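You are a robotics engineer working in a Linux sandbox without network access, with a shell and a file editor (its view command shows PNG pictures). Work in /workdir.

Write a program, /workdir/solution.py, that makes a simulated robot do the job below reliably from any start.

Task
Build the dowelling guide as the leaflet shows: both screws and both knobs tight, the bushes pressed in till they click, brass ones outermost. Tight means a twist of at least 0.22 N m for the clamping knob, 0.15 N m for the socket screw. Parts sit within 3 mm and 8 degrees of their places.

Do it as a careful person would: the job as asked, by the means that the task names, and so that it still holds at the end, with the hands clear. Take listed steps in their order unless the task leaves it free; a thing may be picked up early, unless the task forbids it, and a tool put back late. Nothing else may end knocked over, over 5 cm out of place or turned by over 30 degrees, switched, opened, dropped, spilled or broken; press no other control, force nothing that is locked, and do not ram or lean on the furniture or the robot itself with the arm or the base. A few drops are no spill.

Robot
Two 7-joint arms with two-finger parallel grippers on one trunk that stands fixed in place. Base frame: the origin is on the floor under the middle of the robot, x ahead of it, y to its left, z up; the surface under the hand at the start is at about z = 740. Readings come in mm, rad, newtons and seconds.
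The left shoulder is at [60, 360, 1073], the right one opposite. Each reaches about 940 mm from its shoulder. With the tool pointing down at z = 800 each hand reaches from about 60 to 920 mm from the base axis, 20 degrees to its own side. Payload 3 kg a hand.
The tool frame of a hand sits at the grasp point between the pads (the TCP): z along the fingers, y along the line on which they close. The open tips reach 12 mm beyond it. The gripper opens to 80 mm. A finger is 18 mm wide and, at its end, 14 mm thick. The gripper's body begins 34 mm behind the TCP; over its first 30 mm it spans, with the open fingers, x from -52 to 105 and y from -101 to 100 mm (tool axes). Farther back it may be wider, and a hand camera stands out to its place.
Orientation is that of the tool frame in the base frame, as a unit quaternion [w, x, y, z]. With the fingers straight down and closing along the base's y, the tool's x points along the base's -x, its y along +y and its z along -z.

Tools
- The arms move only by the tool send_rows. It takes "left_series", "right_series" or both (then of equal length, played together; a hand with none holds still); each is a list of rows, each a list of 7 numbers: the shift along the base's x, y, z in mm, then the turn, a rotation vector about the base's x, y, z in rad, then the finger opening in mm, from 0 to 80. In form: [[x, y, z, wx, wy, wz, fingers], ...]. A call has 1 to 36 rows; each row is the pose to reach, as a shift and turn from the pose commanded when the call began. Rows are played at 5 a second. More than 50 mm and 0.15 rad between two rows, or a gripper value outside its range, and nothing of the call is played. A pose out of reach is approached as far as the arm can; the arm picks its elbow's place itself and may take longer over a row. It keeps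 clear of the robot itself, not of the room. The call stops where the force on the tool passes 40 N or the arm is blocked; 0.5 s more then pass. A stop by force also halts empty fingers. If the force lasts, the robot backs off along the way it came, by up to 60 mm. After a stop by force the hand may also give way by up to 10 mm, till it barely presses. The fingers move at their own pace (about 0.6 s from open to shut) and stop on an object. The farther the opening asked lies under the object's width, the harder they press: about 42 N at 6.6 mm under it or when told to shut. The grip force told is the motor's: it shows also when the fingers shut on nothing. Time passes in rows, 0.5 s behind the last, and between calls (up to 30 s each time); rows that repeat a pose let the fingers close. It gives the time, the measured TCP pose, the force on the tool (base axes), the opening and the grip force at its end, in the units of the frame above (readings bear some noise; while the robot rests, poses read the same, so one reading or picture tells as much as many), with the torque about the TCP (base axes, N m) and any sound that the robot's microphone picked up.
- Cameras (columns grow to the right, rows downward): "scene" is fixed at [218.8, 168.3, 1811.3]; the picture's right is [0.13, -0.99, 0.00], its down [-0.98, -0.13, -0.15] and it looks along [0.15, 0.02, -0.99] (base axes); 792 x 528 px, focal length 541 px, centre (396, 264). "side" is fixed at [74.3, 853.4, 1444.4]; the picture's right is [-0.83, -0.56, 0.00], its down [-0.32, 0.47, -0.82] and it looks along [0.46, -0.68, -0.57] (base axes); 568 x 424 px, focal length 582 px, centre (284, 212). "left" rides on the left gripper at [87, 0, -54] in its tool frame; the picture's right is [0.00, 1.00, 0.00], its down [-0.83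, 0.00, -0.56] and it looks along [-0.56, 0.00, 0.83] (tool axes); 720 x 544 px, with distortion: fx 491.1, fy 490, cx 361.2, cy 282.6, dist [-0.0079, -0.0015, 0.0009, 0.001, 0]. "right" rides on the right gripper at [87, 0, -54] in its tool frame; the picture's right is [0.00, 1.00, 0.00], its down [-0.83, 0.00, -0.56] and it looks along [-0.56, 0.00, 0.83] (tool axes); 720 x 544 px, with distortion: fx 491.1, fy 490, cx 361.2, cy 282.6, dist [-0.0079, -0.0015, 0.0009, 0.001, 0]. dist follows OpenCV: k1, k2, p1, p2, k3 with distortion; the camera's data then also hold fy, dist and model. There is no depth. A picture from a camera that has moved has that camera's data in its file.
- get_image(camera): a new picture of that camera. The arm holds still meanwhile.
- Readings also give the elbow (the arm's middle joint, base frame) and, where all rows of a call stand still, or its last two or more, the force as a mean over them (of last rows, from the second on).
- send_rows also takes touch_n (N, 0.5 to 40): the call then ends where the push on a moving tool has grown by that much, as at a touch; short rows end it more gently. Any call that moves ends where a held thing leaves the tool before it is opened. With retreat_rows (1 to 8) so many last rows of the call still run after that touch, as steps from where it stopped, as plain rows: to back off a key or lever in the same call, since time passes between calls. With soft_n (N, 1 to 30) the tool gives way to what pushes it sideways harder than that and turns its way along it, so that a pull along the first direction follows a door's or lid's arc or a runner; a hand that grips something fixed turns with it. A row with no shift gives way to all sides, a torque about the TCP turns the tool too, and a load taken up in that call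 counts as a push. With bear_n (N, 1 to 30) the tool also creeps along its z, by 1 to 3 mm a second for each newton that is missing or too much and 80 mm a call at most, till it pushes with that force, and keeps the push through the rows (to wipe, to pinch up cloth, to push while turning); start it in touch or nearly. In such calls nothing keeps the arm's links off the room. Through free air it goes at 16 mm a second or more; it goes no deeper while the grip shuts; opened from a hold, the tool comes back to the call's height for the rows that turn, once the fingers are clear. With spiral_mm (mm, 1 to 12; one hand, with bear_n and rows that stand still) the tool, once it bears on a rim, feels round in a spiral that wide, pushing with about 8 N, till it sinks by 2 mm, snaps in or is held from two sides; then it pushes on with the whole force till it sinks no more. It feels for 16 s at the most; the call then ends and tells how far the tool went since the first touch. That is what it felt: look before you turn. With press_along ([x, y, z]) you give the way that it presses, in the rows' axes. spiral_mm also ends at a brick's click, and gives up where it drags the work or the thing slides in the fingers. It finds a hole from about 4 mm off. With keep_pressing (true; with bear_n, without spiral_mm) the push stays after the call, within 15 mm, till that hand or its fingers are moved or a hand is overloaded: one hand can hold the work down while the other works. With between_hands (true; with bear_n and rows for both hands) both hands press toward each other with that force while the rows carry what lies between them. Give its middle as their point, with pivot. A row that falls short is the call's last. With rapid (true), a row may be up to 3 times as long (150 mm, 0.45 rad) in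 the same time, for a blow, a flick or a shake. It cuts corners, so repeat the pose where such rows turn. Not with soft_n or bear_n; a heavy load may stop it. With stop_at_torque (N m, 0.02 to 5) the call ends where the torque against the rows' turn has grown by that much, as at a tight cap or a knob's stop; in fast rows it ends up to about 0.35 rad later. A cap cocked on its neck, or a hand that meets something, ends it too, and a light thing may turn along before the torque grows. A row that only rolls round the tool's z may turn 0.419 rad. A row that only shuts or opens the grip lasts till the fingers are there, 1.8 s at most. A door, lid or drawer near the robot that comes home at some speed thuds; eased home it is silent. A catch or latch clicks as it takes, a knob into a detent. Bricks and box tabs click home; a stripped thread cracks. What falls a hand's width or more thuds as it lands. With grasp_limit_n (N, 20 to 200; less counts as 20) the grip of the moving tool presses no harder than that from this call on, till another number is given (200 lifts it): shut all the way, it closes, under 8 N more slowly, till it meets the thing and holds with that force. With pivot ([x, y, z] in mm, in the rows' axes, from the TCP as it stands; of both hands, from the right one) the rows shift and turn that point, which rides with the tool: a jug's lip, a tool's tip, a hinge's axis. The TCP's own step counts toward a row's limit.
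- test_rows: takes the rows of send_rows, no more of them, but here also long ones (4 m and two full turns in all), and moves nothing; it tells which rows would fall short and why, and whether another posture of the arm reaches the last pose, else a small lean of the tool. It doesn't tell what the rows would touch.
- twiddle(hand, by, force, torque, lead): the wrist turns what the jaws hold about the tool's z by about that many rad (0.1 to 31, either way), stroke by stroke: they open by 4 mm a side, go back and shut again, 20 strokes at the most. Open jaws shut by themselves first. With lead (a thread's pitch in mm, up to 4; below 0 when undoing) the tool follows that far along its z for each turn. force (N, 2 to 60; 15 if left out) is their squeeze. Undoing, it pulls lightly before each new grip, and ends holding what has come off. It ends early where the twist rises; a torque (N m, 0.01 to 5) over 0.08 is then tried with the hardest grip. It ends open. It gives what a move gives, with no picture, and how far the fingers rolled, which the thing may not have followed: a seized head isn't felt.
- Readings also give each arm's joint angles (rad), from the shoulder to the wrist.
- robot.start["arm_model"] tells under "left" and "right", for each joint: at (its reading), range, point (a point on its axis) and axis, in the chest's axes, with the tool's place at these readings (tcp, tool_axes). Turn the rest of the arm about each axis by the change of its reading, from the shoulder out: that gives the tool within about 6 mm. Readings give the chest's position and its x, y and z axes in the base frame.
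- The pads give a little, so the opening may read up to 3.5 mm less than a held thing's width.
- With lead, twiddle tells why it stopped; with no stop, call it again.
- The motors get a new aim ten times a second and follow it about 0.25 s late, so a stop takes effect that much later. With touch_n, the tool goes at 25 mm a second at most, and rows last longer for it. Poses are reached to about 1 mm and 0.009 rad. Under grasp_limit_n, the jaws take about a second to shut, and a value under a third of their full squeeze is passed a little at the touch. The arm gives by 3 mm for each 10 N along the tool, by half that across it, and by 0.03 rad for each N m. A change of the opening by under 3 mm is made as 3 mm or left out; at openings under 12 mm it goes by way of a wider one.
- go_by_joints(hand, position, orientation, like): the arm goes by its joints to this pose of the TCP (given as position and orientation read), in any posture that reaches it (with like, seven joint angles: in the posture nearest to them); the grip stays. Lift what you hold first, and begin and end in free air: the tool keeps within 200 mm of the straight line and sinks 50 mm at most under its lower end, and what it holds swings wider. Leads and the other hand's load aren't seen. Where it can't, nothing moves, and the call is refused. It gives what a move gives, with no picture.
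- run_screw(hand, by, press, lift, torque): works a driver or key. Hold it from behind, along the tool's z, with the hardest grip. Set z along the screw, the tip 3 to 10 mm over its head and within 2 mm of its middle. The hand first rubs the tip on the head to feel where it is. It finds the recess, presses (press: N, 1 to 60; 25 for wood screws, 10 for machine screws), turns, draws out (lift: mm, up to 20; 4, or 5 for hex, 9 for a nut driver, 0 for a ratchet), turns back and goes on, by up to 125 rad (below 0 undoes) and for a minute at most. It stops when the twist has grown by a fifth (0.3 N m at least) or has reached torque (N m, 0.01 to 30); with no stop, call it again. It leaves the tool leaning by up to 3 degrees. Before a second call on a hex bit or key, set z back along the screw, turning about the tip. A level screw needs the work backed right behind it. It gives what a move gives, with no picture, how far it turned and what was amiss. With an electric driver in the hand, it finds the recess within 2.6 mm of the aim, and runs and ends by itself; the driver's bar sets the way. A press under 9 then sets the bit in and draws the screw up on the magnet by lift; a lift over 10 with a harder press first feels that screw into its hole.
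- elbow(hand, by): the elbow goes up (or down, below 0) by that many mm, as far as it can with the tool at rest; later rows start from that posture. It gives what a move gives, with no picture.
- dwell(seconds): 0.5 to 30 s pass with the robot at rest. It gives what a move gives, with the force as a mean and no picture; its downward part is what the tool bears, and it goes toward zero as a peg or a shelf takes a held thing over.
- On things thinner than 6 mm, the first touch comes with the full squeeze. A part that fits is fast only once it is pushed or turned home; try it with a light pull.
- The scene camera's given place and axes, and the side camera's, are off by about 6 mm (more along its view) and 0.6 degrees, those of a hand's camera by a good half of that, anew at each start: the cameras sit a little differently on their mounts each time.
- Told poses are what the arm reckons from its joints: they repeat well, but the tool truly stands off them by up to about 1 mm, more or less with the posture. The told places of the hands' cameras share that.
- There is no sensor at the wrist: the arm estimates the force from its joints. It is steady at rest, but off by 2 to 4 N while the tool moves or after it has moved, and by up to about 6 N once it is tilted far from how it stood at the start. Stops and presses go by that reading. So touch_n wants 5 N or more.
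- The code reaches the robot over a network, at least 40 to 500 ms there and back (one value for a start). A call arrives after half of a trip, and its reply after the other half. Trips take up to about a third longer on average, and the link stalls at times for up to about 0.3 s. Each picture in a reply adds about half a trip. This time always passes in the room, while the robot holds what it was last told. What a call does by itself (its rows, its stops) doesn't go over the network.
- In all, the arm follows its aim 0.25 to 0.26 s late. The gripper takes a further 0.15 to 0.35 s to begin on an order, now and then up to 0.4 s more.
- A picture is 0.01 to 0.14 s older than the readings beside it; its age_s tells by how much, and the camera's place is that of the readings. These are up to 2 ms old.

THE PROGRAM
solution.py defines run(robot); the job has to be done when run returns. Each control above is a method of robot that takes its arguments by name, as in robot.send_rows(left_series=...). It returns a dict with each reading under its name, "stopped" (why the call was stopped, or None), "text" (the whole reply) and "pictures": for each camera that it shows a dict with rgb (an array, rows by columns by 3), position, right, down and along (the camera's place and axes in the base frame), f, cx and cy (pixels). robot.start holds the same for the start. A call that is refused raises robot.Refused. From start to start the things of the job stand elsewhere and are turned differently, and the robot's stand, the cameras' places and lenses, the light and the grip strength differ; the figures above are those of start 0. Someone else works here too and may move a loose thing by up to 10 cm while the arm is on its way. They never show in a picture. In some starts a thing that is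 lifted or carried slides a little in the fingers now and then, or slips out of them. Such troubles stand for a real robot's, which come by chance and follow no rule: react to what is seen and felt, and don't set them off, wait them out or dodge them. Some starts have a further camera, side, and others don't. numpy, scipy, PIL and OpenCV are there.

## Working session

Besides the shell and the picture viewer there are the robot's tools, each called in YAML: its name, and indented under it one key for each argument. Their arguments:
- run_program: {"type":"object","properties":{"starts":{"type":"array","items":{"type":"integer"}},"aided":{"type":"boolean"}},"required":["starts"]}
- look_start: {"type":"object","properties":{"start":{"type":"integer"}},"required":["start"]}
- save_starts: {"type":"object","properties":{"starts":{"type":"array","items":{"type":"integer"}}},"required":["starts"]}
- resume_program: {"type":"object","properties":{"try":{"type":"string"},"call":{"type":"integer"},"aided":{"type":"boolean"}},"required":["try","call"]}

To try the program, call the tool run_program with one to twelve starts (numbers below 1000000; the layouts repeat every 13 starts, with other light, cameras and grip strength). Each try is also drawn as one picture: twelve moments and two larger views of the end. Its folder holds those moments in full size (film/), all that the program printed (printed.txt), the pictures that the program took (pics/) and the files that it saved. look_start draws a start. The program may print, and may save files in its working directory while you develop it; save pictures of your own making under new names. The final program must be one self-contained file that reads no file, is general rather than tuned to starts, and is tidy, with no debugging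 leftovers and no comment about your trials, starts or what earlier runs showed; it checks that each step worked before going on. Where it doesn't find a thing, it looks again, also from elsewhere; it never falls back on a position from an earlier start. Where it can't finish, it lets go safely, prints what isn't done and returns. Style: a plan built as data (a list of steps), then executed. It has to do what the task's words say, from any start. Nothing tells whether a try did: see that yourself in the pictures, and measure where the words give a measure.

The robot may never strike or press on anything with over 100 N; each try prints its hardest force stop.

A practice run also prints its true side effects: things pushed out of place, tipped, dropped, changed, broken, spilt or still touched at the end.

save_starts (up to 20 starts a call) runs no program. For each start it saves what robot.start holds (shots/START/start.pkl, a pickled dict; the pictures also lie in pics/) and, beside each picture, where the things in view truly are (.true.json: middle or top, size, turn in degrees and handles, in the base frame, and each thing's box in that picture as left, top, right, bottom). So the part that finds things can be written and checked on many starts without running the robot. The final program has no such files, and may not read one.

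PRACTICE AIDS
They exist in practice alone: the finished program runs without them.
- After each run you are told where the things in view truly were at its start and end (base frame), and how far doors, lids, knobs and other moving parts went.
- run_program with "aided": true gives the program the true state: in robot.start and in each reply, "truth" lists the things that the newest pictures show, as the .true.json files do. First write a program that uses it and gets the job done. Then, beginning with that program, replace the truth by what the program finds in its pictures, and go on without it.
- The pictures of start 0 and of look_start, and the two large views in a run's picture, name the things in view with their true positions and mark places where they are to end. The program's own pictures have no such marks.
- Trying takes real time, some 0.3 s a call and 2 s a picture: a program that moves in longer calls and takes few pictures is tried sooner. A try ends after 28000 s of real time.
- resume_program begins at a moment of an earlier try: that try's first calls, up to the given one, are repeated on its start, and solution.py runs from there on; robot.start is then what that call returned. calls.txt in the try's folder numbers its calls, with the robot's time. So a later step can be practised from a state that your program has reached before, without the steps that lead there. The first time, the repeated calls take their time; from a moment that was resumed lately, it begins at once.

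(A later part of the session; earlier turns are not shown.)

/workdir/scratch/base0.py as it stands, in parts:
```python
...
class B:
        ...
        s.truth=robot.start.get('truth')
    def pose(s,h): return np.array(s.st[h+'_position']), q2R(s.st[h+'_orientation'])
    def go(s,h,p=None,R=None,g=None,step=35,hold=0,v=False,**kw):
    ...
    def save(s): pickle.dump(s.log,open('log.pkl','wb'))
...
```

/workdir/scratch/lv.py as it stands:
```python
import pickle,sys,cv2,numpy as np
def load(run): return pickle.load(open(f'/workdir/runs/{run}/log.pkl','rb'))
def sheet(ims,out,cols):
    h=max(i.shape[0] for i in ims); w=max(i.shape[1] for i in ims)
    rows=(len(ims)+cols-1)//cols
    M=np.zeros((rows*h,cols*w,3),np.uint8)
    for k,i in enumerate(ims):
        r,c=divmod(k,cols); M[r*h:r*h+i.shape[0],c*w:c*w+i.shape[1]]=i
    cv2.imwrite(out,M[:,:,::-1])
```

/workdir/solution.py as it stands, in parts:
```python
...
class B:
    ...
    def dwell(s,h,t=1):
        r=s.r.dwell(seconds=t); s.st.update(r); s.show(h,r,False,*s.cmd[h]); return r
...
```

View /workdir/scratch/m1.png

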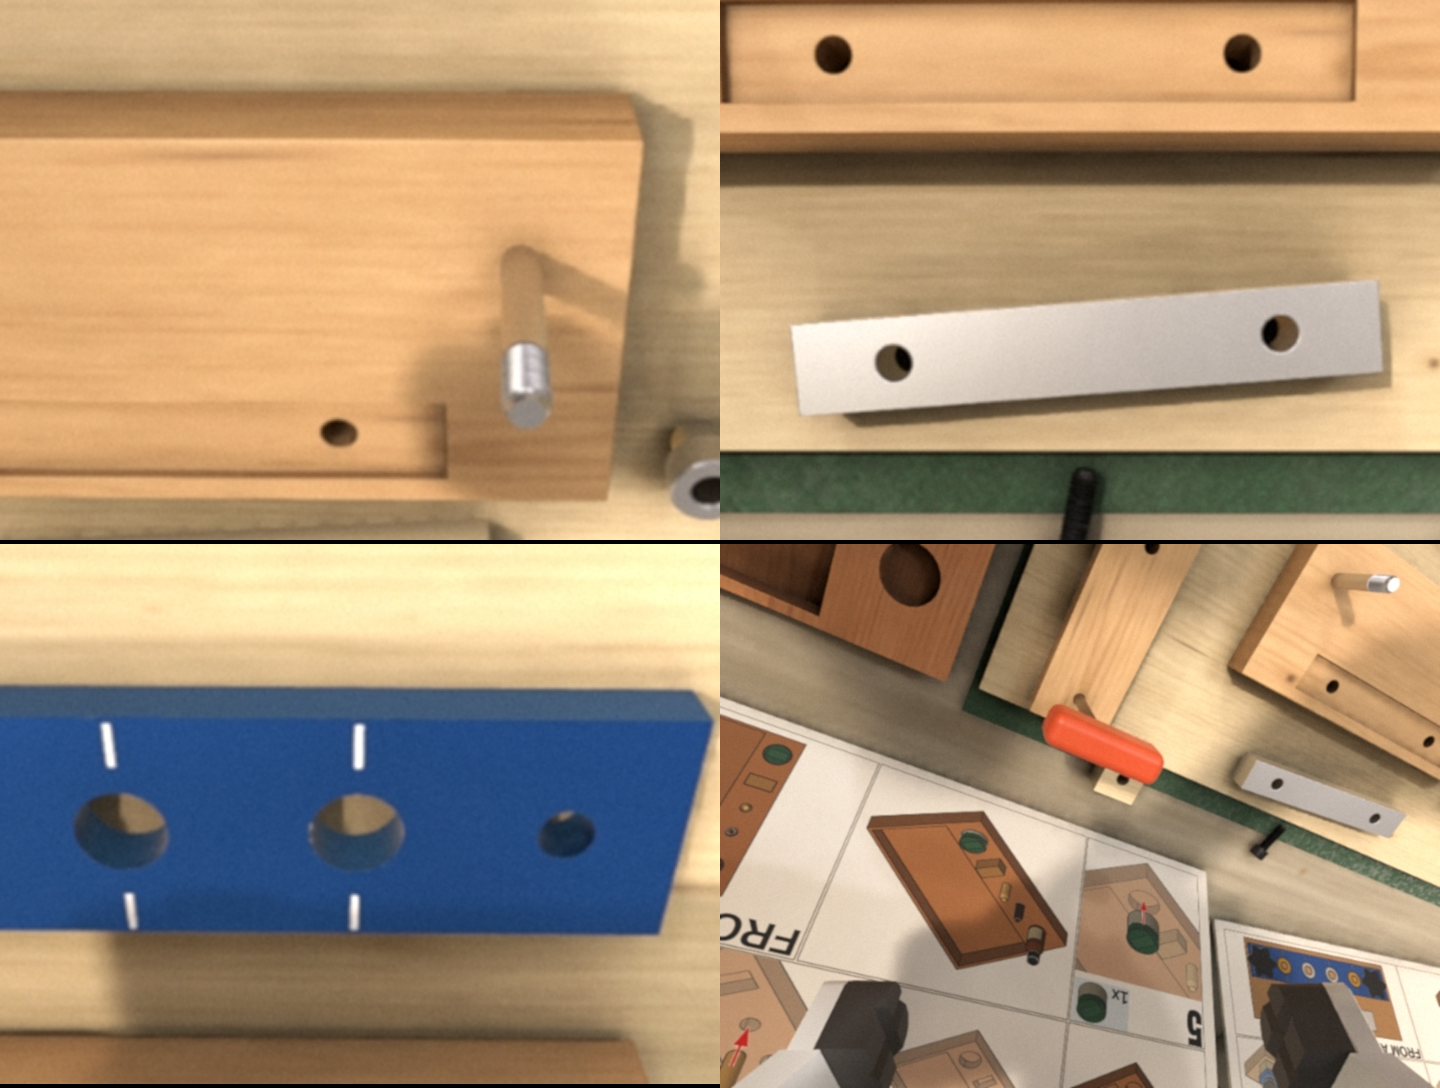

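```bash
mkdir -p /workdir/src; cd /workdir; cat > src/a_geom.py <<'E'
import cv2
import numpy as np
from scipy.optimize import least_squares
from scipy.spatial.transform import Rotation

X, Y, Z = np.eye(3)


# ---------------------------------------------------------------- geometry

def unit(v):
    v = np.asarray(v, float)
    return v / np.maximum(np.linalg.norm(v, axis=-1, keepdims=True), 1e-9)


def rot(vector):
    return cv2.Rodrigues(np.asarray(vector, float))[0]


def rotvec(matrix):
    return Rotation.from_matrix(matrix).as_rotvec()


def turn(axis, degrees):
    return rot(unit(axis) * np.radians(degrees))


def angle(a, b):
    """Degrees between two directions."""
    return float(np.degrees(np.arccos(np.clip(unit(a) @ unit(b), -1, 1))))


def swing(a, b):
    """The shortest rotation that takes direction a to direction b."""
    axis = np.cross(a, b)
    if np.linalg.norm(axis) < 1e-6:
        axis = np.cross(a, X if abs(unit(a)[0]) < 0.9 else Y)
    return turn(axis, angle(a, b))


def heading(v):
    return float(np.degrees(np.arctan2(v[1], v[0])))


def wrap(degrees, period=360.0):
    return (degrees + period / 2) % period - period / 2


class Pose:
    """A rigid placement: rotation R, then shift p (mm)."""

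    def __init__(self, p=(0, 0, 0), R=None):
        self.p = np.array(p, float)
        self.R = np.eye(3) if R is None else np.array(R, float)

    def __call__(self, points):
        return np.asarray(points, float) @ self.R.T + self.p

    def __matmul__(self, other):
        return Pose(self(other.p), self.R @ other.R)

    def inv(self):
        return Pose(-self.R.T @ self.p, self.R.T)

    def shifted(self, shift):
        return Pose(self.p + shift, self.R)

    def turned(self, R, about=None):
        about = self.p if about is None else np.asarray(about, float)
        return Pose(about + R @ (self.p - about), R @ self.R)

    @property
    def axis(self):
        return self.R[:, 2]

    @property
    def yaw(self):
        return heading(self.R[:, 0])
E
cat > src/b_view.py <<'E'


# ---------------------------------------------------------------- pictures

class View:
    """A picture with its camera. `mount` (shift, rotation in the camera's axes) corrects the told place."""

    def __init__(self, picture, mount=np.zeros(6)):
        self.rgb = np.asarray(picture["rgb"])
        self.height, self.width = self.rgb.shape[:2]
        self.focal = np.array([picture["f"], picture.get("fy", picture["f"])], float)
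        self.centre = np.array([picture["cx"], picture["cy"]], float)
        self.dist = np.array(picture.get("dist", np.zeros(5)), float)
        u, _, vt = np.linalg.svd(np.column_stack([picture[k] for k in ("right", "down", "along")]))
        self.told = Pose(picture["position"], u @ vt)
        self.remount(mount)
        self.tone = cv2.GaussianBlur(np.log(self.rgb.astype(np.float32) + 24), (0, 0), 0.6)

    def remount(self, mount):
        self.pose = self.told @ Pose(mount[:3], rot(mount[3:]))

    def depth(self, points):
        return (np.asarray(points, float) - self.pose.p) @ self.pose.axis

    def project(self, points):
        local = (np.asarray(points, float) - self.pose.p) @ self.pose.R
        x, y = (local[..., k] / np.maximum(local[..., 2], 1.0) for k in (0, 1))
        k1, k2, p1, p2, k3 = self.dist
        r2 = np.minimum(x * x + y * y, 2.0)
        radial = 1 + r2 * (k1 + r2 * (k2 + r2 * k3))
        bent = np.stack([x * radial + 2 * p1 * x * y + p2 * (r2 + 2 * x * x),
                         y * radial + 2 * p2 * x * y + p1 * (r2 + 2 * y * y)], -1)
        return bent * self.focal + self.centre

    def rays(self, pixels):
        flat = (np.asarray(pixels, float).reshape(-1, 1, 2) - self.centre) / self.focal
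        flat = cv2.undistortPoints(flat, np.eye(3), self.dist).reshape(-1, 2)
        return unit(np.column_stack([flat, np.ones(len(flat))]) @ self.pose.R.T)

    def on_level(self, pixels, z):
        """Where the pixels' rays meet the level z."""
        rays = self.rays(pixels)
        return self.pose.p + rays * ((z - self.pose.p[2]) / rays[:, 2:])

    def shows(self, pixels, margin=3):
        return ((pixels >= margin) & (pixels < (self.width - margin, self.height - margin))).all(-1)

    def sample(self, image, pixels):
        pixels = np.asarray(pixels, np.float32)
        return cv2.remap(image, pixels[..., 0], pixels[..., 1], cv2.INTER_LINEAR, borderMode=cv2.BORDER_REPLICATE)

    def edges_near(self, pixels, normals, reach):
        """Along each normal: the offset (px) and the contrast of the clearest edge, nearer ones preferred."""
        steps = np.arange(-reach - 1.5, reach + 1.6, 0.5)
        along = normals[:, ::-1] * (1, -1)
        line = pixels[:, None] + normals[:, None] * steps[:, None]
        profile = sum(self.sample(self.tone, line + k * along[:, None]) for k in (-1.2, 0, 1.2)) / 3
        slope = np.linalg.norm(profile[:, 4:] - profile[:, :-4], axis=2)
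        steps = steps[3:-3]
        inner = slope[:, 1:-1]
        peak = (inner >= slope[:, :-2]) & (inner > slope[:, 2:])
        merit = peak * np.sqrt(inner) * np.exp(-0.5 * (steps / (0.8 * reach)) ** 2)
        rows, best = np.arange(len(pixels)), merit.argmax(1)
        before, top, after = (slope[rows, best + k] for k in range(3))
        fine = 0.25 * (before - after) / np.minimum(before - 2 * top + after, -1e-6)
        return steps[best] + np.clip(fine, -0.25, 0.25), top * peak[rows, best]
E
cat > src/c_shape.py <<'E'


# ---------------------------------------------------------------- shapes

def circle(radius, x=0.0, y=0.0):
    a = np.linspace(0, 2 * np.pi, 72, endpoint=False)
    return np.column_stack([x + radius * np.cos(a), y + radius * np.sin(a)])


def oblong(length, width, x=0.0, y=0.0):
    return np.array([[1, 1], [-1, 1], [-1, -1], [1, -1]]) * (length / 2, width / 2) + (x, y)


class Prism:
    """An outline (counter-clockwise) with holes, drawn out from level low to level high."""
    CELL = 0.2

    def __init__(self, outline, low, high, holes=(), drawn=True):
        self.outline, self.low, self.high, self.holes, self.drawn = outline, low, high, holes, drawn
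        self.corner = outline.min(0) - 1
        self.mask = np.zeros(np.ceil((outline.max(0) + 1 - self.corner) / self.CELL).astype(int)[::-1], np.uint8)
        for value, ring in [(1, outline)] + [(0, hole) for hole in holes]:
            cv2.fillPoly(self.mask, [np.round((ring - self.corner) / self.CELL).astype(np.int32)], value)

    def contains(self, points):
        cell = np.round((points[..., :2] - self.corner) / self.CELL).astype(int)
        ix, iy = (np.clip(cell[..., k], 0, self.mask.shape[1 - k] - 1) for k in (0, 1))
        return (self.mask[iy, ix] > 0) & (points[..., 2] > self.low) & (points[..., 2] < self.high)

    def rims(self, spacing):
        """Points on the upper and lower rims: place, tangent, and the normals of the two faces that meet."""
        for ring, is_hole in [(self.outline, False)] + [(hole[::-1], True) for hole in self.holes]:
            closed = np.vstack([ring, ring[:1]])
            run = np.r_[0, np.cumsum(np.linalg.norm(np.diff(closed, axis=0), axis=1))]
            count = max(20, int(run[-1] / spacing))
            at = (np.arange(count) + 0.5) * run[-1] / count
            xy = np.column_stack([np.interp(at, run, closed[:, k]) for k in (0, 1)])
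            tangent = np.pad(unit(np.diff(closed, axis=0))[np.searchsorted(run, at) - 1], ((0, 0), (0, 1)))
            for level, up in ((self.high, 1), (self.low, -1)):
                yield (np.column_stack([xy, np.full(count, level)]), tangent, np.cross(tangent, Z),
                       np.tile(up * Z, (count, 1)), np.full(count, is_hole))

    def uprights(self, eye, spacing):
        """Points on the upright lines that show from eye: outlines against the background, and corners."""
        sides = np.roll(self.outline, -1, 0) - self.outline
        offset = eye[:2] - self.outline
        facing = sides[:, 1] * offset[:, 0] - sides[:, 0] * offset[:, 1] > 0
        before = np.roll(facing, 1)
        corners = self.outline[facing | before if len(sides) == 4 else facing != before]
        count = max(1, int((self.high - self.low) / spacing))
        levels = self.low + (np.arange(count) + 0.5) * (self.high - self.low) / count
        return np.column_stack([np.repeat(corners, count, 0), np.tile(levels, len(corners))])


class Shape:
    """A solid made of prisms, which can tell the edges that show from a viewpoint."""
    MARCH = np.array([0.8, 1.3, 2, 3, 4, 5.5, 7, 9, 11, 13.5, 16, 19, 22, 26, 30, 35, 41, 48, 56, 65])

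    def __init__(self, prisms, spacing=1.5):
        self.prisms, self.spacing = prisms, spacing
        rims = [rim for prism in prisms if prism.drawn for rim in prism.rims(spacing)]
        point, tangent, side, cap, hole = (np.concatenate(column) for column in zip(*rims))
        flush = self.contains(point + 0.4 * side - 0.4 * cap) | (self.contains(point - 0.4 * side + 0.4 * cap)
                                                                 & ~self.contains(point + 0.4 * side + 0.4 * cap))
        self.rims = [column[~flush] for column in (point, tangent, side, cap, hole)]

    def contains(self, points):
        return np.any([prism.contains(points) for prism in self.prisms], axis=0)

    def hides(self, points, eye):
        return self.contains(points[:, None] + unit(eye - points)[:, None] * self.MARCH[:, None]).any(1)

    def edges(self, eye):
        point, tangent, side, cap, hole = self.rims
        sight = unit(eye - point)
        cap_shows = (sight * cap).sum(1) > 0.05
        keep = cap_shows | (((sight * side).sum(1) > 0.05) & ~hole)
        keep &= ~self.hides(point + 0.3 * side + 0.3 * cap, eye)
        upright = np.vstack([prism.uprights(eye, self.spacing) for prism in self.prisms if prism.drawn])
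        aside = 0.45 * unit(np.cross(eye - upright, Z))
        upright = upright[~(self.hides(upright + aside, eye) & self.hides(upright - aside, eye))]
        return np.vstack([point[keep], upright]), np.vstack([tangent[keep], np.tile(Z, (len(upright), 1))])
E
cat > scratch/v0.py <<'E'
import sys; sys.path.insert(0,'/workdir/scratch')
from lv import *
for f in ('a_geom','b_view','c_shape'): exec(open(f'/workdir/src/{f}.py').read())
def match(shape,pose,v,reach):
    P,T=shape.edges(pose.inv()(v.pose.p))
    uv=v.project(pose(P)); t=v.project(pose(P+T))-uv
    ok=v.shows(uv)&(np.linalg.norm(t,axis=1)>0.25*v.focal[0]/v.depth(pose(P)))
    P,uv,t=P[ok],uv[ok],unit(t[ok]); n=t[:,::-1]*(1,-1)
    off,c=v.edges_near(uv,n,reach)
    return P,uv+n*off[:,None],n,c,off
def draw(v,shape,pose,s=3,pad=15,img=None):
    P,T=shape.edges(pose.inv()(v.pose.p)); uv=v.project(pose(P))
    lo=np.maximum(uv.min(0).astype(int)-pad,0); hi=np.minimum(uv.max(0).astype(int)+pad,(v.width,v.height))
    im=cv2.resize(v.rgb[lo[1]:hi[1],lo[0]:hi[0]],None,fx=s,fy=s,interpolation=cv2.INTER_CUBIC)
    for q in ((uv-lo+0.5)*s-0.5): cv2.circle(im,(int(round(q[0]*16)),int(round(q[1]*16))),14,(0,255,0),-1,cv2.LINE_AA,4)
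    return im
E
python3 - <<'E'
exec(open('/workdir/scratch/v0.py').read())
L=load('004_start0')
plate=Shape([Prism(oblong(208,40),0,10,[circle(7,x) for x in(-54,-18,18,54)]+[circle(4.3,x) for x in (-86,86)])],2.5)
V=[View(L[i]['pic']) for i in (12,13,19,20,18,2,3,9,15,14)]
x=np.zeros(12)
def pose(x): return Pose(np.array([382,115,752])+x[:3],rot(x[3:6])@turn(Z,-90))
V=[v for v in V if v.shows(v.project(pose(x)(plate.rims[0]))).mean()>0.2]
print(len(V))
for reach in (14,10,6,4,3,2,2):
    M=[match(plate,pose(x),v,reach) for v in V]
    def res(x):
        r=[]
        for v,(P,q,n,c,off) in zip(V,M):
            v.remount(x[6:]); r.append(((v.project(pose(x)(P))-q)*n).sum(1)*np.minimum(c/0.3,1))
        return np.r_[np.concatenate(r),x[6:9]/4,x[9:]/0.006,x[:3]/0.5*3,x[3:5]/0.001]
    s=least_squares(res,x,loss='cauchy',f_scale=max(0.4,reach/6),x_scale=np.r_[[1]*3,[.005]*3,[1]*3,[.005]*3]); x=s.x; r=res(x)
    print(reach,np.round(x,4),np.median(abs(r)))
np.save('scratch/mount0L.npy',x[6:])
sheet([draw(v,plate,pose(x),1.5) for v in V[:4]],'scratch/m1.png',2)
E
```

```text
10
14 [-2.0749e+00 -4.0000e-04 -1.6140e+00 -2.0000e-04 -6.0000e-04  2.0000e-04
 -9.1960e-01 -5.2153e+00 -4.4232e+00  1.6000e-03 -3.6000e-03 -2.3000e-03] 1.2218677350079636
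10 [-4.4010e-01  3.4000e-03 -4.1850e-01  3.0000e-04  1.0200e-02  3.0000e-04
 -1.1763e+00 -3.8260e+00 -5.6038e+00  3.0000e-04 -2.6000e-03 -2.6000e-03] 0.41446946806566065
6 [-4.4410e-01  3.1000e-03 -3.6550e-01  5.0000e-04  1.2100e-02  3.0000e-04
 -1.1236e+00 -3.8088e+00 -5.6368e+00  2.0000e-04 -2.8000e-03 -2.5000e-03] 0.39386683476749684
4 [-5.6650e-01  3.1000e-03 -4.0860e-01  3.0000e-04  1.3000e-02  3.0000e-04
 -1.1155e+00 -3.9074e+00 -5.6509e+00  3.0000e-04 -2.8000e-03 -2.5000e-03] 0.37996619024952116
3 [-6.5260e-01  2.8000e-03 -4.2970e-01  3.0000e-04  1.3800e-02  4.0000e-04
 -1.1009e+00 -3.9678e+00 -5.6643e+00  5.0000e-04 -2.8000e-03 -2.5000e-03] 0.34822834822600846
2 [-7.3920e-01  2.4000e-03 -4.6050e-01  1.0000e-04  1.4500e-02  4.0000e-04
 -1.1034e+00 -4.0254e+00 -5.6645e+00  6.0000e-04 -2.8000e-03 -2.5000e-03] 0.3174586979883137
2 [-7.5410e-01  2.4000e-03 -4.6770e-01  1.0000e-04  1.4700e-02  4.0000e-04
 -1.1015e+00 -4.0356e+00 -5.6614e+00  6.0000e-04 -2.8000e-03 -2.5000e-03] 0.31522210827615466
```

View /workdir/scratch/m1.png

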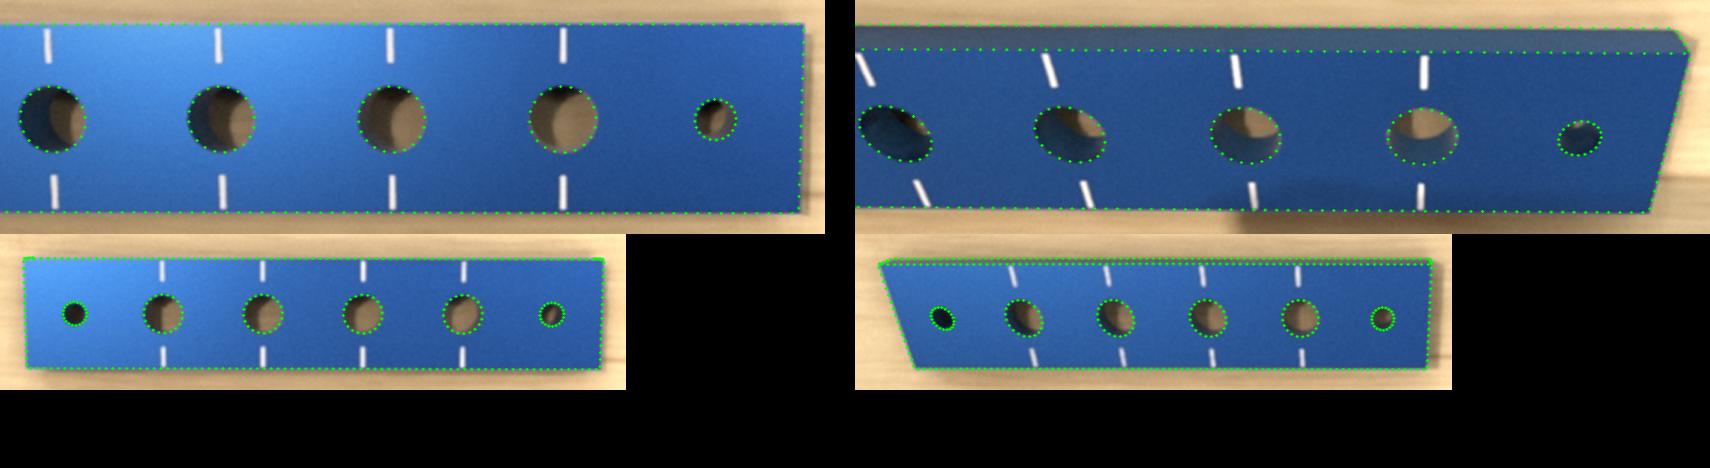

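```bash
cd /workdir; cat > scratch/t1.py <<'E'
exec(open('/workdir/scratch/v0.py').read())
L=load('004_start0')
plate=Shape([Prism(oblong(208,40),0,10,[circle(7,x) for x in(-54,-18,18,54)]+[circle(4.3,x) for x in (-86,86)])],2.5)
def pose(x): return Pose(np.array([382,115,752])+x[:3],rot(x[3:6])@turn(Z,-90))
for gam in (0.5,1,1.5,2.2):
  V=[View(L[i]['pic']) for i in (12,13,19,20,18,2,3,9,15,14)]
  for v in V: v.tone=cv2.GaussianBlur((v.rgb.astype(np.float32)/255)**gam,(0,0),0.6)*2
  x=np.zeros(12); x[6:]=np.load('scratch/mount0L.npy')
  for v in V: v.remount(x[6:])
  for reach in (4,3,2,2,2):
    M=[match(plate,pose(x),v,reach) for v in V]
    def res(x):
        r=[]
        for v,(P,q,n,c,off) in zip(V,M):
            v.remount(x[6:]); r.append(((v.project(pose(x)(P))-q)*n).sum(1)*np.minimum(c/0.3,1))
        return np.r_[np.concatenate(r),x[6:9]/4,x[9:]/0.006,x[:3]/0.5*3,x[3:5]/0.001]
    s=least_squares(res,x,loss='cauchy',f_scale=max(0.4,reach/6),x_scale=np.r_[[1]*3,[.005]*3,[1]*3,[.005]*3]); x=s.x; r=res(x)
  np.set_printoptions(suppress=True,linewidth=200)
  c=np.concatenate([m[3] for m in M]); off=np.concatenate([m[4] for m in M])
  print(gam,np.round(x,4),np.median(abs(off[c>0.2])),np.median(off[c>0.2]))
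  if gam==1: np.save('scratch/mount0L1.npy',x[6:])
E
python3 scratch/t1.py
```

```text
0.5 [-0.5404  0.0024 -0.3717  0.0003  0.011   0.0004 -1.0807 -3.8555 -5.6386  0.0005 -0.0029 -0.0025] 0.32031601667404175 -0.013606614898890257
1 [-0.1943  0.0015 -0.2385  0.001   0.0031  0.0006 -1.1047 -3.5891 -5.606   0.0002 -0.0028 -0.0026] 0.2863814979791641 -0.038893792778253555
1.5 [ 0.0327  0.0009 -0.1515  0.0015 -0.0002  0.0007 -1.129  -3.3971 -5.5574  0.0001 -0.0026 -0.0026] 0.24278439581394196 -0.04635564237833023
2.2 [ 0.521   0.0016  0.0161  0.0018 -0.0072  0.0013 -1.1672 -2.9835 -5.5363 -0.     -0.0023 -0.0027] 0.27427515387535095 -0.05260578542947769
```

```bash
cd /workdir; python3 - <<'E'
s=open('src/b_view.py').read()
s=s.replace("self.tone = cv2.GaussianBlur(np.log(self.rgb.astype(np.float32) + 24), (0, 0), 0.6)","self.tone = cv2.GaussianBlur((self.rgb.astype(np.float32) / 255) ** 1.5, (0, 0), 0.6)")
s=s.replace("""        steps = steps[3:-3]
        inner = slope[:, 1:-1]
        peak = (inner >= slope[:, :-2]) & (inner > slope[:, 2:])
        merit = peak * np.sqrt(inner) * np.exp(-0.5 * (steps / (0.8 * reach)) ** 2)
""","""        level = np.log(profile + 0.04)
        contrast = np.linalg.norm(level[:, 5:-1] - level[:, 1:-5], axis=2)
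        contrast *= (slope[:, 1:-1] >= slope[:, :-2]) & (slope[:, 1:-1] > slope[:, 2:])
        steps = steps[3:-3]
        merit = np.sqrt(contrast) * np.exp(-0.5 * (steps / (0.8 * reach)) ** 2)
""").replace("top * peak[rows, best]","contrast[rows, best]")
open('src/b_view.py','w').write(s)
E
cat >> scratch/v0.py <<'E'
np.set_printoptions(suppress=True,linewidth=200,precision=3)
def ortho(v,c,half,z,s=8,grid=True):
    hx,hy=half if isinstance(half,tuple) else (half,half)
    gx,gy=np.meshgrid(np.arange(-hx*s,hx*s+1)/s,np.arange(-hy*s,hy*s+1)/s,indexing='ij')
    P=np.stack([c[0]-gx,c[1]-gy,np.full_like(gx,z)],-1)
    uv=v.project(P).astype(np.float32)
    im=cv2.remap(v.rgb,uv[...,0],uv[...,1],cv2.INTER_CUBIC)
    if grid:
        for i in range(-(hx//5)*5,hx+1,5):
            for j in range(-(hy//5)*5,hy+1,5):
                cv2.circle(im,(int((j+hy)*s),int((i+hx)*s)),2 if (i%10==0 and j%10==0) else 1,(255,0,0) if (i or j) else (0,255,0),-1)
    return im
E
python3 - <<'E'
exec(open('/workdir/scratch/v0.py').read())
L=load('004_start0'); m=np.array([-1.129,-3.397,-5.557,0.0001,-0.0026,-0.0026])
V=[View(l['pic'],m) for l in L]
sheet([ortho(V[0],(423,313),25,778),ortho(V[2],(345,270),25,774),ortho(V[6],(530,249),25,771),ortho(V[14],(324,-6),25,771),ortho(V[16],(332,-100),25,757),ortho(V[4],(492,300),25,768),
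 ortho(V[8],(461,201),25,824),ortho(V[8],(461,201),25,776)],'scratch/m1.png',4)
sheet([ortho(V[18],(481,115),(50,112),776,7)],'scratch/m2.png',1)
E
```

```text
(no output)
```

View /workdir/scratch/m1.png

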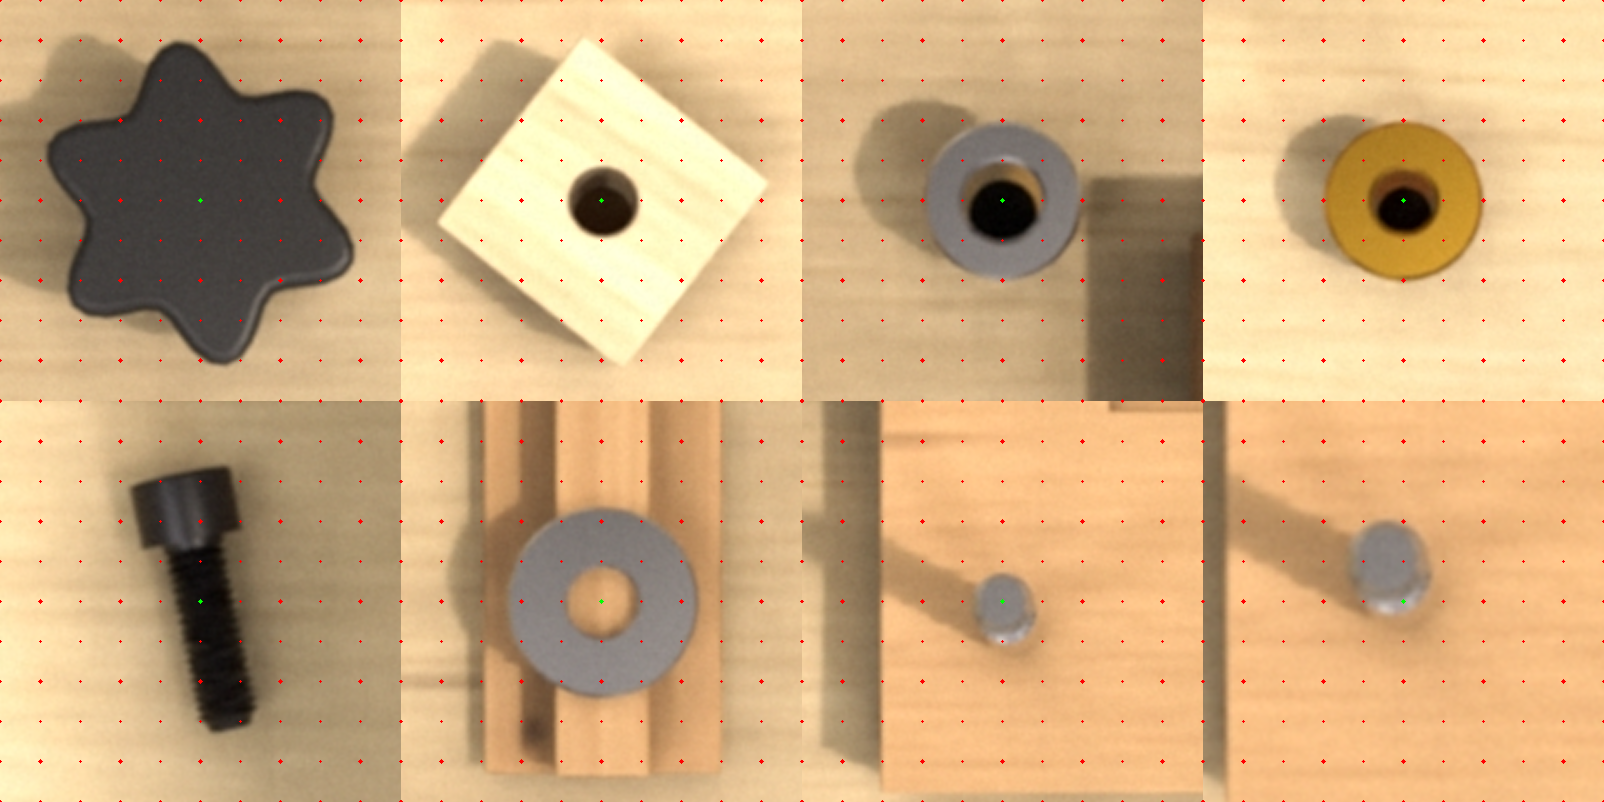

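View /workdir/scratch/m2.png

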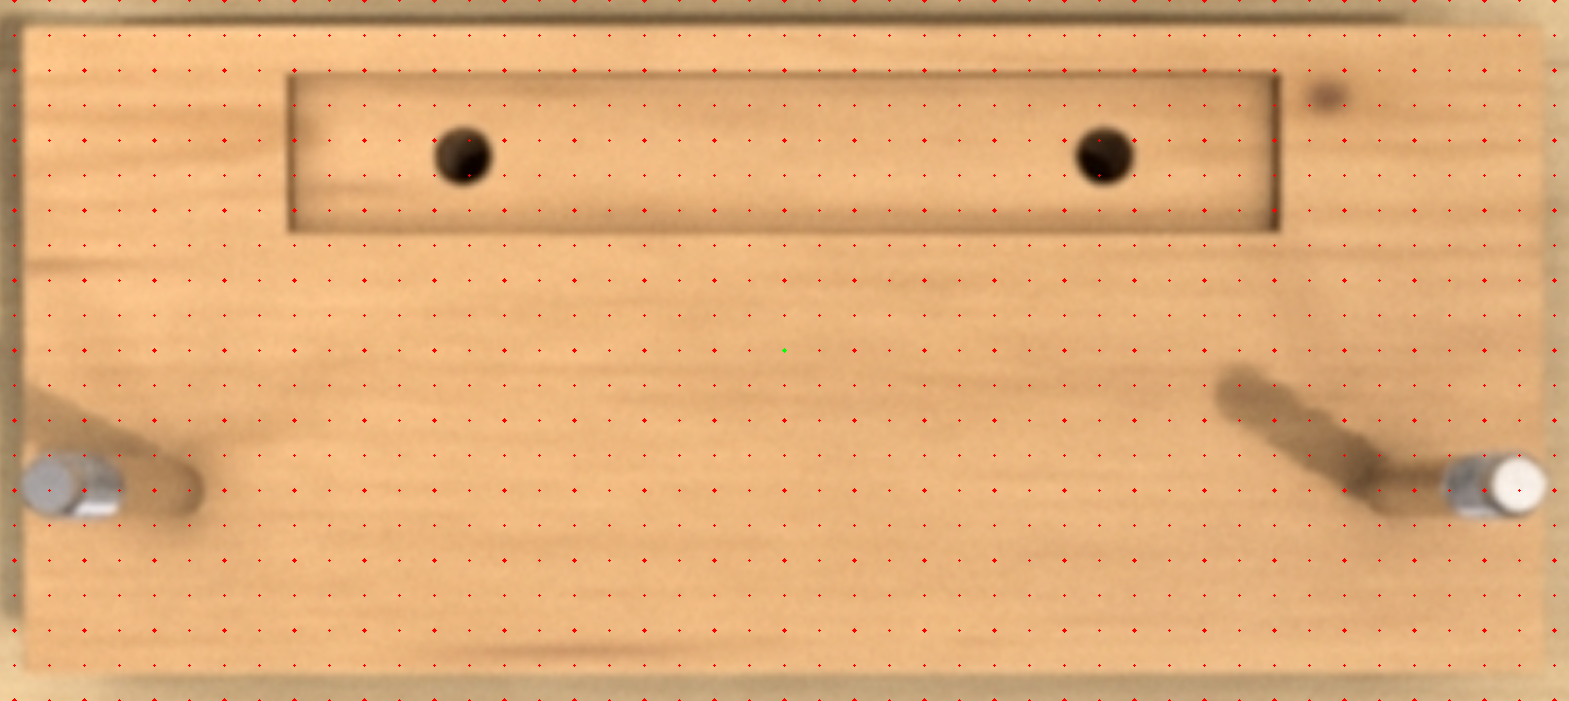

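```bash
cd /workdir; cat > scratch/t2.py <<'E'
exec(open('/workdir/scratch/v0.py').read())
L=load('004_start0'); m=np.array([-1.129,-3.397,-5.557,0.0001,-0.0026,-0.0026])
V=[View(l['pic'],m) for l in L]
def fitcurve(name,fn,x,views,reaches=(6,4,3,2,2)):
    x=np.array(x,float)
    for reach in reaches:
        M=[]
        for v in views:
            P=fn(x); uv=v.project(P); t=unit(np.roll(uv,-1,0)-np.roll(uv,1,0)); n=t[:,::-1]*(1,-1)
            off,c=v.edges_near(uv,n,reach); M.append((uv+n*off[:,None],n,np.minimum(c/0.4,1)*v.shows(uv)))
        res=lambda x: np.concatenate([((v.project(fn(x))-q)*n).sum(1)*w for v,(q,n,w) in zip(views,M)])
        x=least_squares(res,x,loss='cauchy',f_scale=0.4).x
    print(name,x)
def circ(x): return np.column_stack([circle(x[3],x[0],x[1]),np.full(72,x[2])])
def rect(x):
    c=oblong(x[3],x[4],x[0],x[1]); t=np.linspace(0.05,0.95,30)[:,None]
    return np.column_stack([np.vstack([c[k]*(1-t)+c[(k+1)%4]*t for k in range(4)]),np.full(120,x[2])])
B=[V[i] for i in (8,9,10,18,20,7,6)]
fitcurve('base top',rect,[481,115,777.5,92,216],B)
fitcurve('recess',rect,[509,115,777.5,22.6,141],B,(3,2,2))
fitcurve('hole',circ,[509,161,775,4],B)
fitcurve('hole',circ,[509,69,775,4],B)
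fitcurve('stud top',circ,[461,201,824,3],[V[i] for i in (8,9,18,20)],(3,2,2))
fitcurve('plate top',rect,[382,115,762,40,208],[V[i] for i in (12,13,19,20)])
fitcurve('plate hole',circ,[382,169,762,7],[V[i] for i in (12,13,19,20)],(3,2,2))
fitcurve('plate hole',circ,[382,201,762,4.3],[V[i] for i in (12,13,19,20)],(3,2,2))
fitcurve('spacer hole',circ,[345,270,774,4.3],V[2:4])
fitcurve('washer',circ,[492,300,768,12],V[4:6]); fitcurve('washer hole',circ,[492,300,768,4.4],V[4:6],(3,2,2))
fitcurve('sbush',circ,[530,249,771,9.8],V[6:8],(3,2,2)); fitcurve('sbush hole',circ,[530,249,771,5],V[6:8],(3,2,2))
fitcurve('bbush',circ,[324,-6,771,9.8],V[14:16],(3,2,2)); fitcurve('bbush hole',circ,[324,-6,771,4],V[14:16],(3,2,2))
fitcurve('bar hole',circ,[572.8,171.9,770,4.3],V[10:12]);fitcurve('bar hole',circ,[579.2,80.1,770,4.3],V[10:12])
def star(x):
    a=np.linspace(0,2*np.pi,120,endpoint=False); r=x[4]+x[5]*np.cos(6*(a-x[3]))+x[6]*np.cos(12*(a-x[3]))
    return np.column_stack([x[0]+r*np.cos(a),x[1]+r*np.sin(a),np.full(120,x[2])])
fitcurve('knob',star,[423,313,778,np.radians(9),17.4,3.1,0],V[0:2],(3,3,2,2))
sheet([ortho(V[20],(440,160),(150,280),752,2,False)],'scratch/m1.png',1)
E
python3 scratch/t2.py
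```

```text
base top [480.835 115.06  777.715  91.728 215.556]
recess [508.857 114.983 777.552  23.118 141.362]
hole [508.878 161.019 774.708   4.218]
hole [508.886  68.993 774.797   4.201]
stud top [461.406 201.113 823.367   3.136]
plate top [382.044 115.089 761.931  40.065 207.987]
plate hole [382.042 169.091 761.912   7.096]
plate hole [382.025 200.998 762.009   4.225]
spacer hole [344.865 269.773 773.545   4.395]
washer [491.885 299.872 767.305  12.035]
washer hole [491.471 300.029 767.86    4.32 ]
sbush [529.9   249.152 770.742  10.008]
sbush hole [529.833 249.161 770.587   5.023]
bbush [323.914  -5.981 770.681  10.039]
bbush hole [323.816  -5.995 770.66    4.04 ]
bar hole [572.268 172.006 769.603   4.378]
bar hole [579.505  80.182 769.378   4.404]
knob [422.753 313.02  776.617   0.154  17.692   2.916   0.029]
```

```bash
cd /workdir; cat > src/e_hand.py <<'E'


# ---------------------------------------------------------------- hands

DOWN = np.diag([-1.0, 1.0, -1.0])   # fingers down, camera on the robot's side
TIP = 12.0                          # the finger tips reach this far beyond the TCP


class Trouble(Exception):
    """A step did not go as planned."""


def upright(yaw):
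    return turn(Z, yaw) @ DOWN


class Hand:
    """One arm with its gripper and camera."""

    def __init__(self, robot, readings, name):
        self.robot, self.readings, self.name = robot, readings, name
        self.side = 1 if name == "left" else -1
        self.shoulder = np.add(readings["chest position"], robot.start["arm_model"][name]["point"][0])
        self.mount = np.zeros(6)
        self.aim = self.pose
        self.opening = self.width

    @property
    def pose(self):
        w, x, y, z = self.readings[self.name + "_orientation"]
        return Pose(self.readings[self.name + "_position"], Rotation.from_quat([x, y, z, w]).as_matrix())

    @property
    def width(self):
        return float(self.readings[self.name + "_grip_width"])

    @property
    def force(self):
        return np.array(self.readings[self.name + "_force"], float)

    def mid_yaw(self, p):
        """The yaw at which the last joint stands in the middle of its range."""
        return heading(p - self.shoulder) - 45 * self.side

    def lean_and_yaw(self, pose):
        lean = swing(-Z, pose.axis)
        middle = self.mid_yaw(pose.p)
        return rotvec(lean), middle + wrap(heading(-(lean.T @ pose.R)[:, 0]) - middle)

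    def between(self, a, b, step):
        """Poses from a to b, turning the way that the wrist allows."""
        (lean_a, yaw_a), (lean_b, yaw_b) = self.lean_and_yaw(a), self.lean_and_yaw(b)
        if np.linalg.norm(rotvec(b.R @ a.R.T)) < 0.3:
            yaw_b = yaw_a + wrap(yaw_b - yaw_a)
        sweep = np.hypot(np.linalg.norm(lean_b - lean_a), np.radians(yaw_b - yaw_a))
        count = max(1, int(np.ceil(max(np.linalg.norm(b.p - a.p) / step, sweep / 0.135))))
        return [Pose(a.p + t * (b.p - a.p), rot(lean_a + t * (lean_b - lean_a)) @ upright(yaw_a + t * (yaw_b - yaw_a)))
                for t in np.arange(1, count + 1) / count]

    def path(self, poses, step):
        return [pose for a, b in zip([self.aim] + list(poses), poses) for pose in self.between(a, b, step)]

    def rows(self, poses):
        return [[float(v) for v in (*(pose.p - self.aim.p), *rotvec(pose.R @ self.aim.R.T), self.opening)]
                for pose in poses]

    def call(self, control, **arguments):
        reply = getattr(self.robot, control)(**arguments)
        self.readings.update(reply)
        return reply

    def play(self, poses, **options):
        """Send the poses as rows. Tells whether the last one was reached."""
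        while poses:
            count = next((k for k, pose in enumerate(poses[:36])
                          if np.linalg.norm(rotvec(pose.R @ self.aim.R.T)) > 3.0), 36)
            part, poses = poses[:count], poses[count:]
            reply = self.call("send_rows", **{self.name + "_series": self.rows(part)}, **options)
            off = self.pose.inv() @ part[-1]
            astray = np.linalg.norm(off.p) > 4 or np.linalg.norm(rotvec(off.R)) > 0.04
            if reply["stopped"] or "out of reach" in reply["text"] or astray or "bear_n" in options:
                self.aim = self.pose
                return False
            self.aim = part[-1]
        return True

    def go(self, *poses, step=40.0, opening=None, rest=0):
        if opening is not None:
            self.opening = opening
        if not self.play(self.path(poses, step) + [poses[-1]] * rest):
            raise Trouble(f"the {self.name} hand did not get to {np.round(poses[-1].p)}")

    def fingers(self, opening, **options):
        self.opening = opening
        self.play([self.aim], **options)

    def look(self):
        return View(self.robot.get_image(camera=self.name)["pictures"][self.name], self.mount)
E
cat > scratch/dev.py <<'E'


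# ---- development helpers
import pickle, time
np.set_printoptions(suppress=True, linewidth=200, precision=2)
class Spy:
    def __init__(s, robot, verbose=True):
        s.r=robot; s.start=robot.start; s.Refused=robot.Refused; s.log=[]; s.st=dict(robot.start); s.truth=robot.start.get('truth'); s.n=0; s.verbose=verbose; s.tag=''
        s.info={}
    def __getattr__(s,name):
        f=getattr(s.r,name)
        def g(**kw):
            r=f(**kw); s.n+=1
            if r.get('truth') is not None: s.truth=r['truth']
            if name=='get_image':
                pic=dict(r['pictures'][kw['camera']]); pic['png']=cv2.imencode('.png',pic.pop('rgb'))[1]
                s.log.append(dict(n=s.n,tag=s.tag,cam=kw['camera'],pic=pic,truth=r.get('truth'),info=dict(s.info),st={k:v for k,v in s.st.items() if k not in('pictures','text','truth','arm_model')}))
                if s.verbose: print(f'   #{s.n} pic {len(s.log)-1} {kw["camera"]} {s.tag}')
                return r
            extra=[l for l in r['text'].split('\n') if not l.startswith(('t:','left_','right_','chest','left joints','right joints'))]
            if name=='test_rows':
                if s.verbose: print(f'   #{s.n} test',extra)
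                return r
            s.st.update(r)
            hs=[kw['hand']] if 'hand' in kw else [h for h in('left','right') if h+'_series' in kw] or ['left','right']
            o={k:(round(v,2) if isinstance(v,float) else v) for k,v in kw.items() if not k.endswith('_series') and k!='hand'}
            for h in hs:
                if s.verbose: print(f"   #{s.n} {r['t']} {name[:7]} {h[0]} {o or ''} p{r[h+'_position']} F{r[h+'_force']} T{r[h+'_torque']} w{r[h+'_grip_width']}/{r[h+'_finger_force']}",extra or '')
            return r
        return g
    def save(s): pickle.dump(s.log,open('log.pkl','wb'))
    def things(s,*names):
        for t in s.truth or []:
            if any(n in t['name'] for n in names): print('      truth',t['name'],t['centre'],'yaw',t['yaw'],'tilt',t['tilt'],t['foot_top_z'],{k:v for k,v in t.items() if k not in('name','centre','yaw','tilt','foot_top_z','size','box')} or '')
E
cat >> scratch/lv.py <<'E'
def load(run):
    import glob
    L=pickle.load(open(glob.glob(f'/workdir/runs/{run}*/log.pkl')[0],'rb'))
    for l in L:
        if 'png' in l['pic']: l['pic']['rgb']=cv2.imdecode(l['pic'].pop('png'),1)
    return L
E
cat > scratch/mk.sh <<'E'
#!/bin/bash
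# usage: mk.sh experiment.py
cd /workdir; cat src/*.py scratch/dev.py $1 > solution.py; python3 -m py_compile solution.py
E
chmod +x scratch/mk.sh
cat > scratch/x1.py <<'E'
def run(robot):
    robot=Spy(robot); rd=dict(robot.start)
    L,R=Hand(robot,rd,'left'),Hand(robot,rd,'right')
    try:
        R.go(Pose([400,-380,1000],DOWN))
        g=Pose([575.9,126.1,769],upright(-85.5))
        L.go(g.shifted(150*Z),g.shifted(50*Z),opening=40); L.go(g,step=15,rest=1)
        L.fingers(0); L.look(); robot.things('bar')
        t=Pose([509,115,792],upright(-90))
        L.go(g.shifted(70*Z),t.shifted(45*Z),t.shifted(8*Z),step=25,rest=1); L.look(); robot.things('bar')
        L.play(L.path([t.shifted(-3*Z)],2),touch_n=6); robot.dwell(seconds=0.5)
        L.fingers(34); L.go(t.shifted(80*Z)); L.look(); robot.things('bar','base')
        L.go(Pose([420,300,980],upright(-90)))
        # screw: head towards +x, slightly +y
        d=unit([31.5,5.2,0]); c=np.array([332,-100,757.])
        g=Pose(c-d*5.5+7.5*Z,upright(heading(d)))
        R.go(g.shifted(200*Z),g.shifted(60*Z),opening=30); R.look(); R.go(g.shifted(3*Z),step=15); R.play(R.path([g],2),touch_n=6)
        R.fingers(0); R.go(g.shifted(60*Z),step=20); R.look(); robot.things('screw')
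        C=np.array([450,0,900.])
        A=Pose(C,turn(X,45)@upright(90))
        R.go(g.shifted(140*Z),A,rest=1); R.look()
        up=-A.R[:,0]
        RB=turn(X,-45)@upright(-90)
        print(up,RB[:,2])
        B=Pose(C+A.axis*7+up*(21.5+5.5),RB)
        L.go(B.shifted(up*90),opening=30,rest=1); L.look(); robot.things('screw')
        L.go(B.shifted(up*40),rest=1); L.look()
        L.go(B.shifted(up*15),rest=1); L.look(); R.look()
        robot.test_rows(left_series=L.rows([B]))
    except Trouble as e: print(e)
    robot.save()
E
scratch/mk.sh scratch/x1.py
```

```text
(no output)
```

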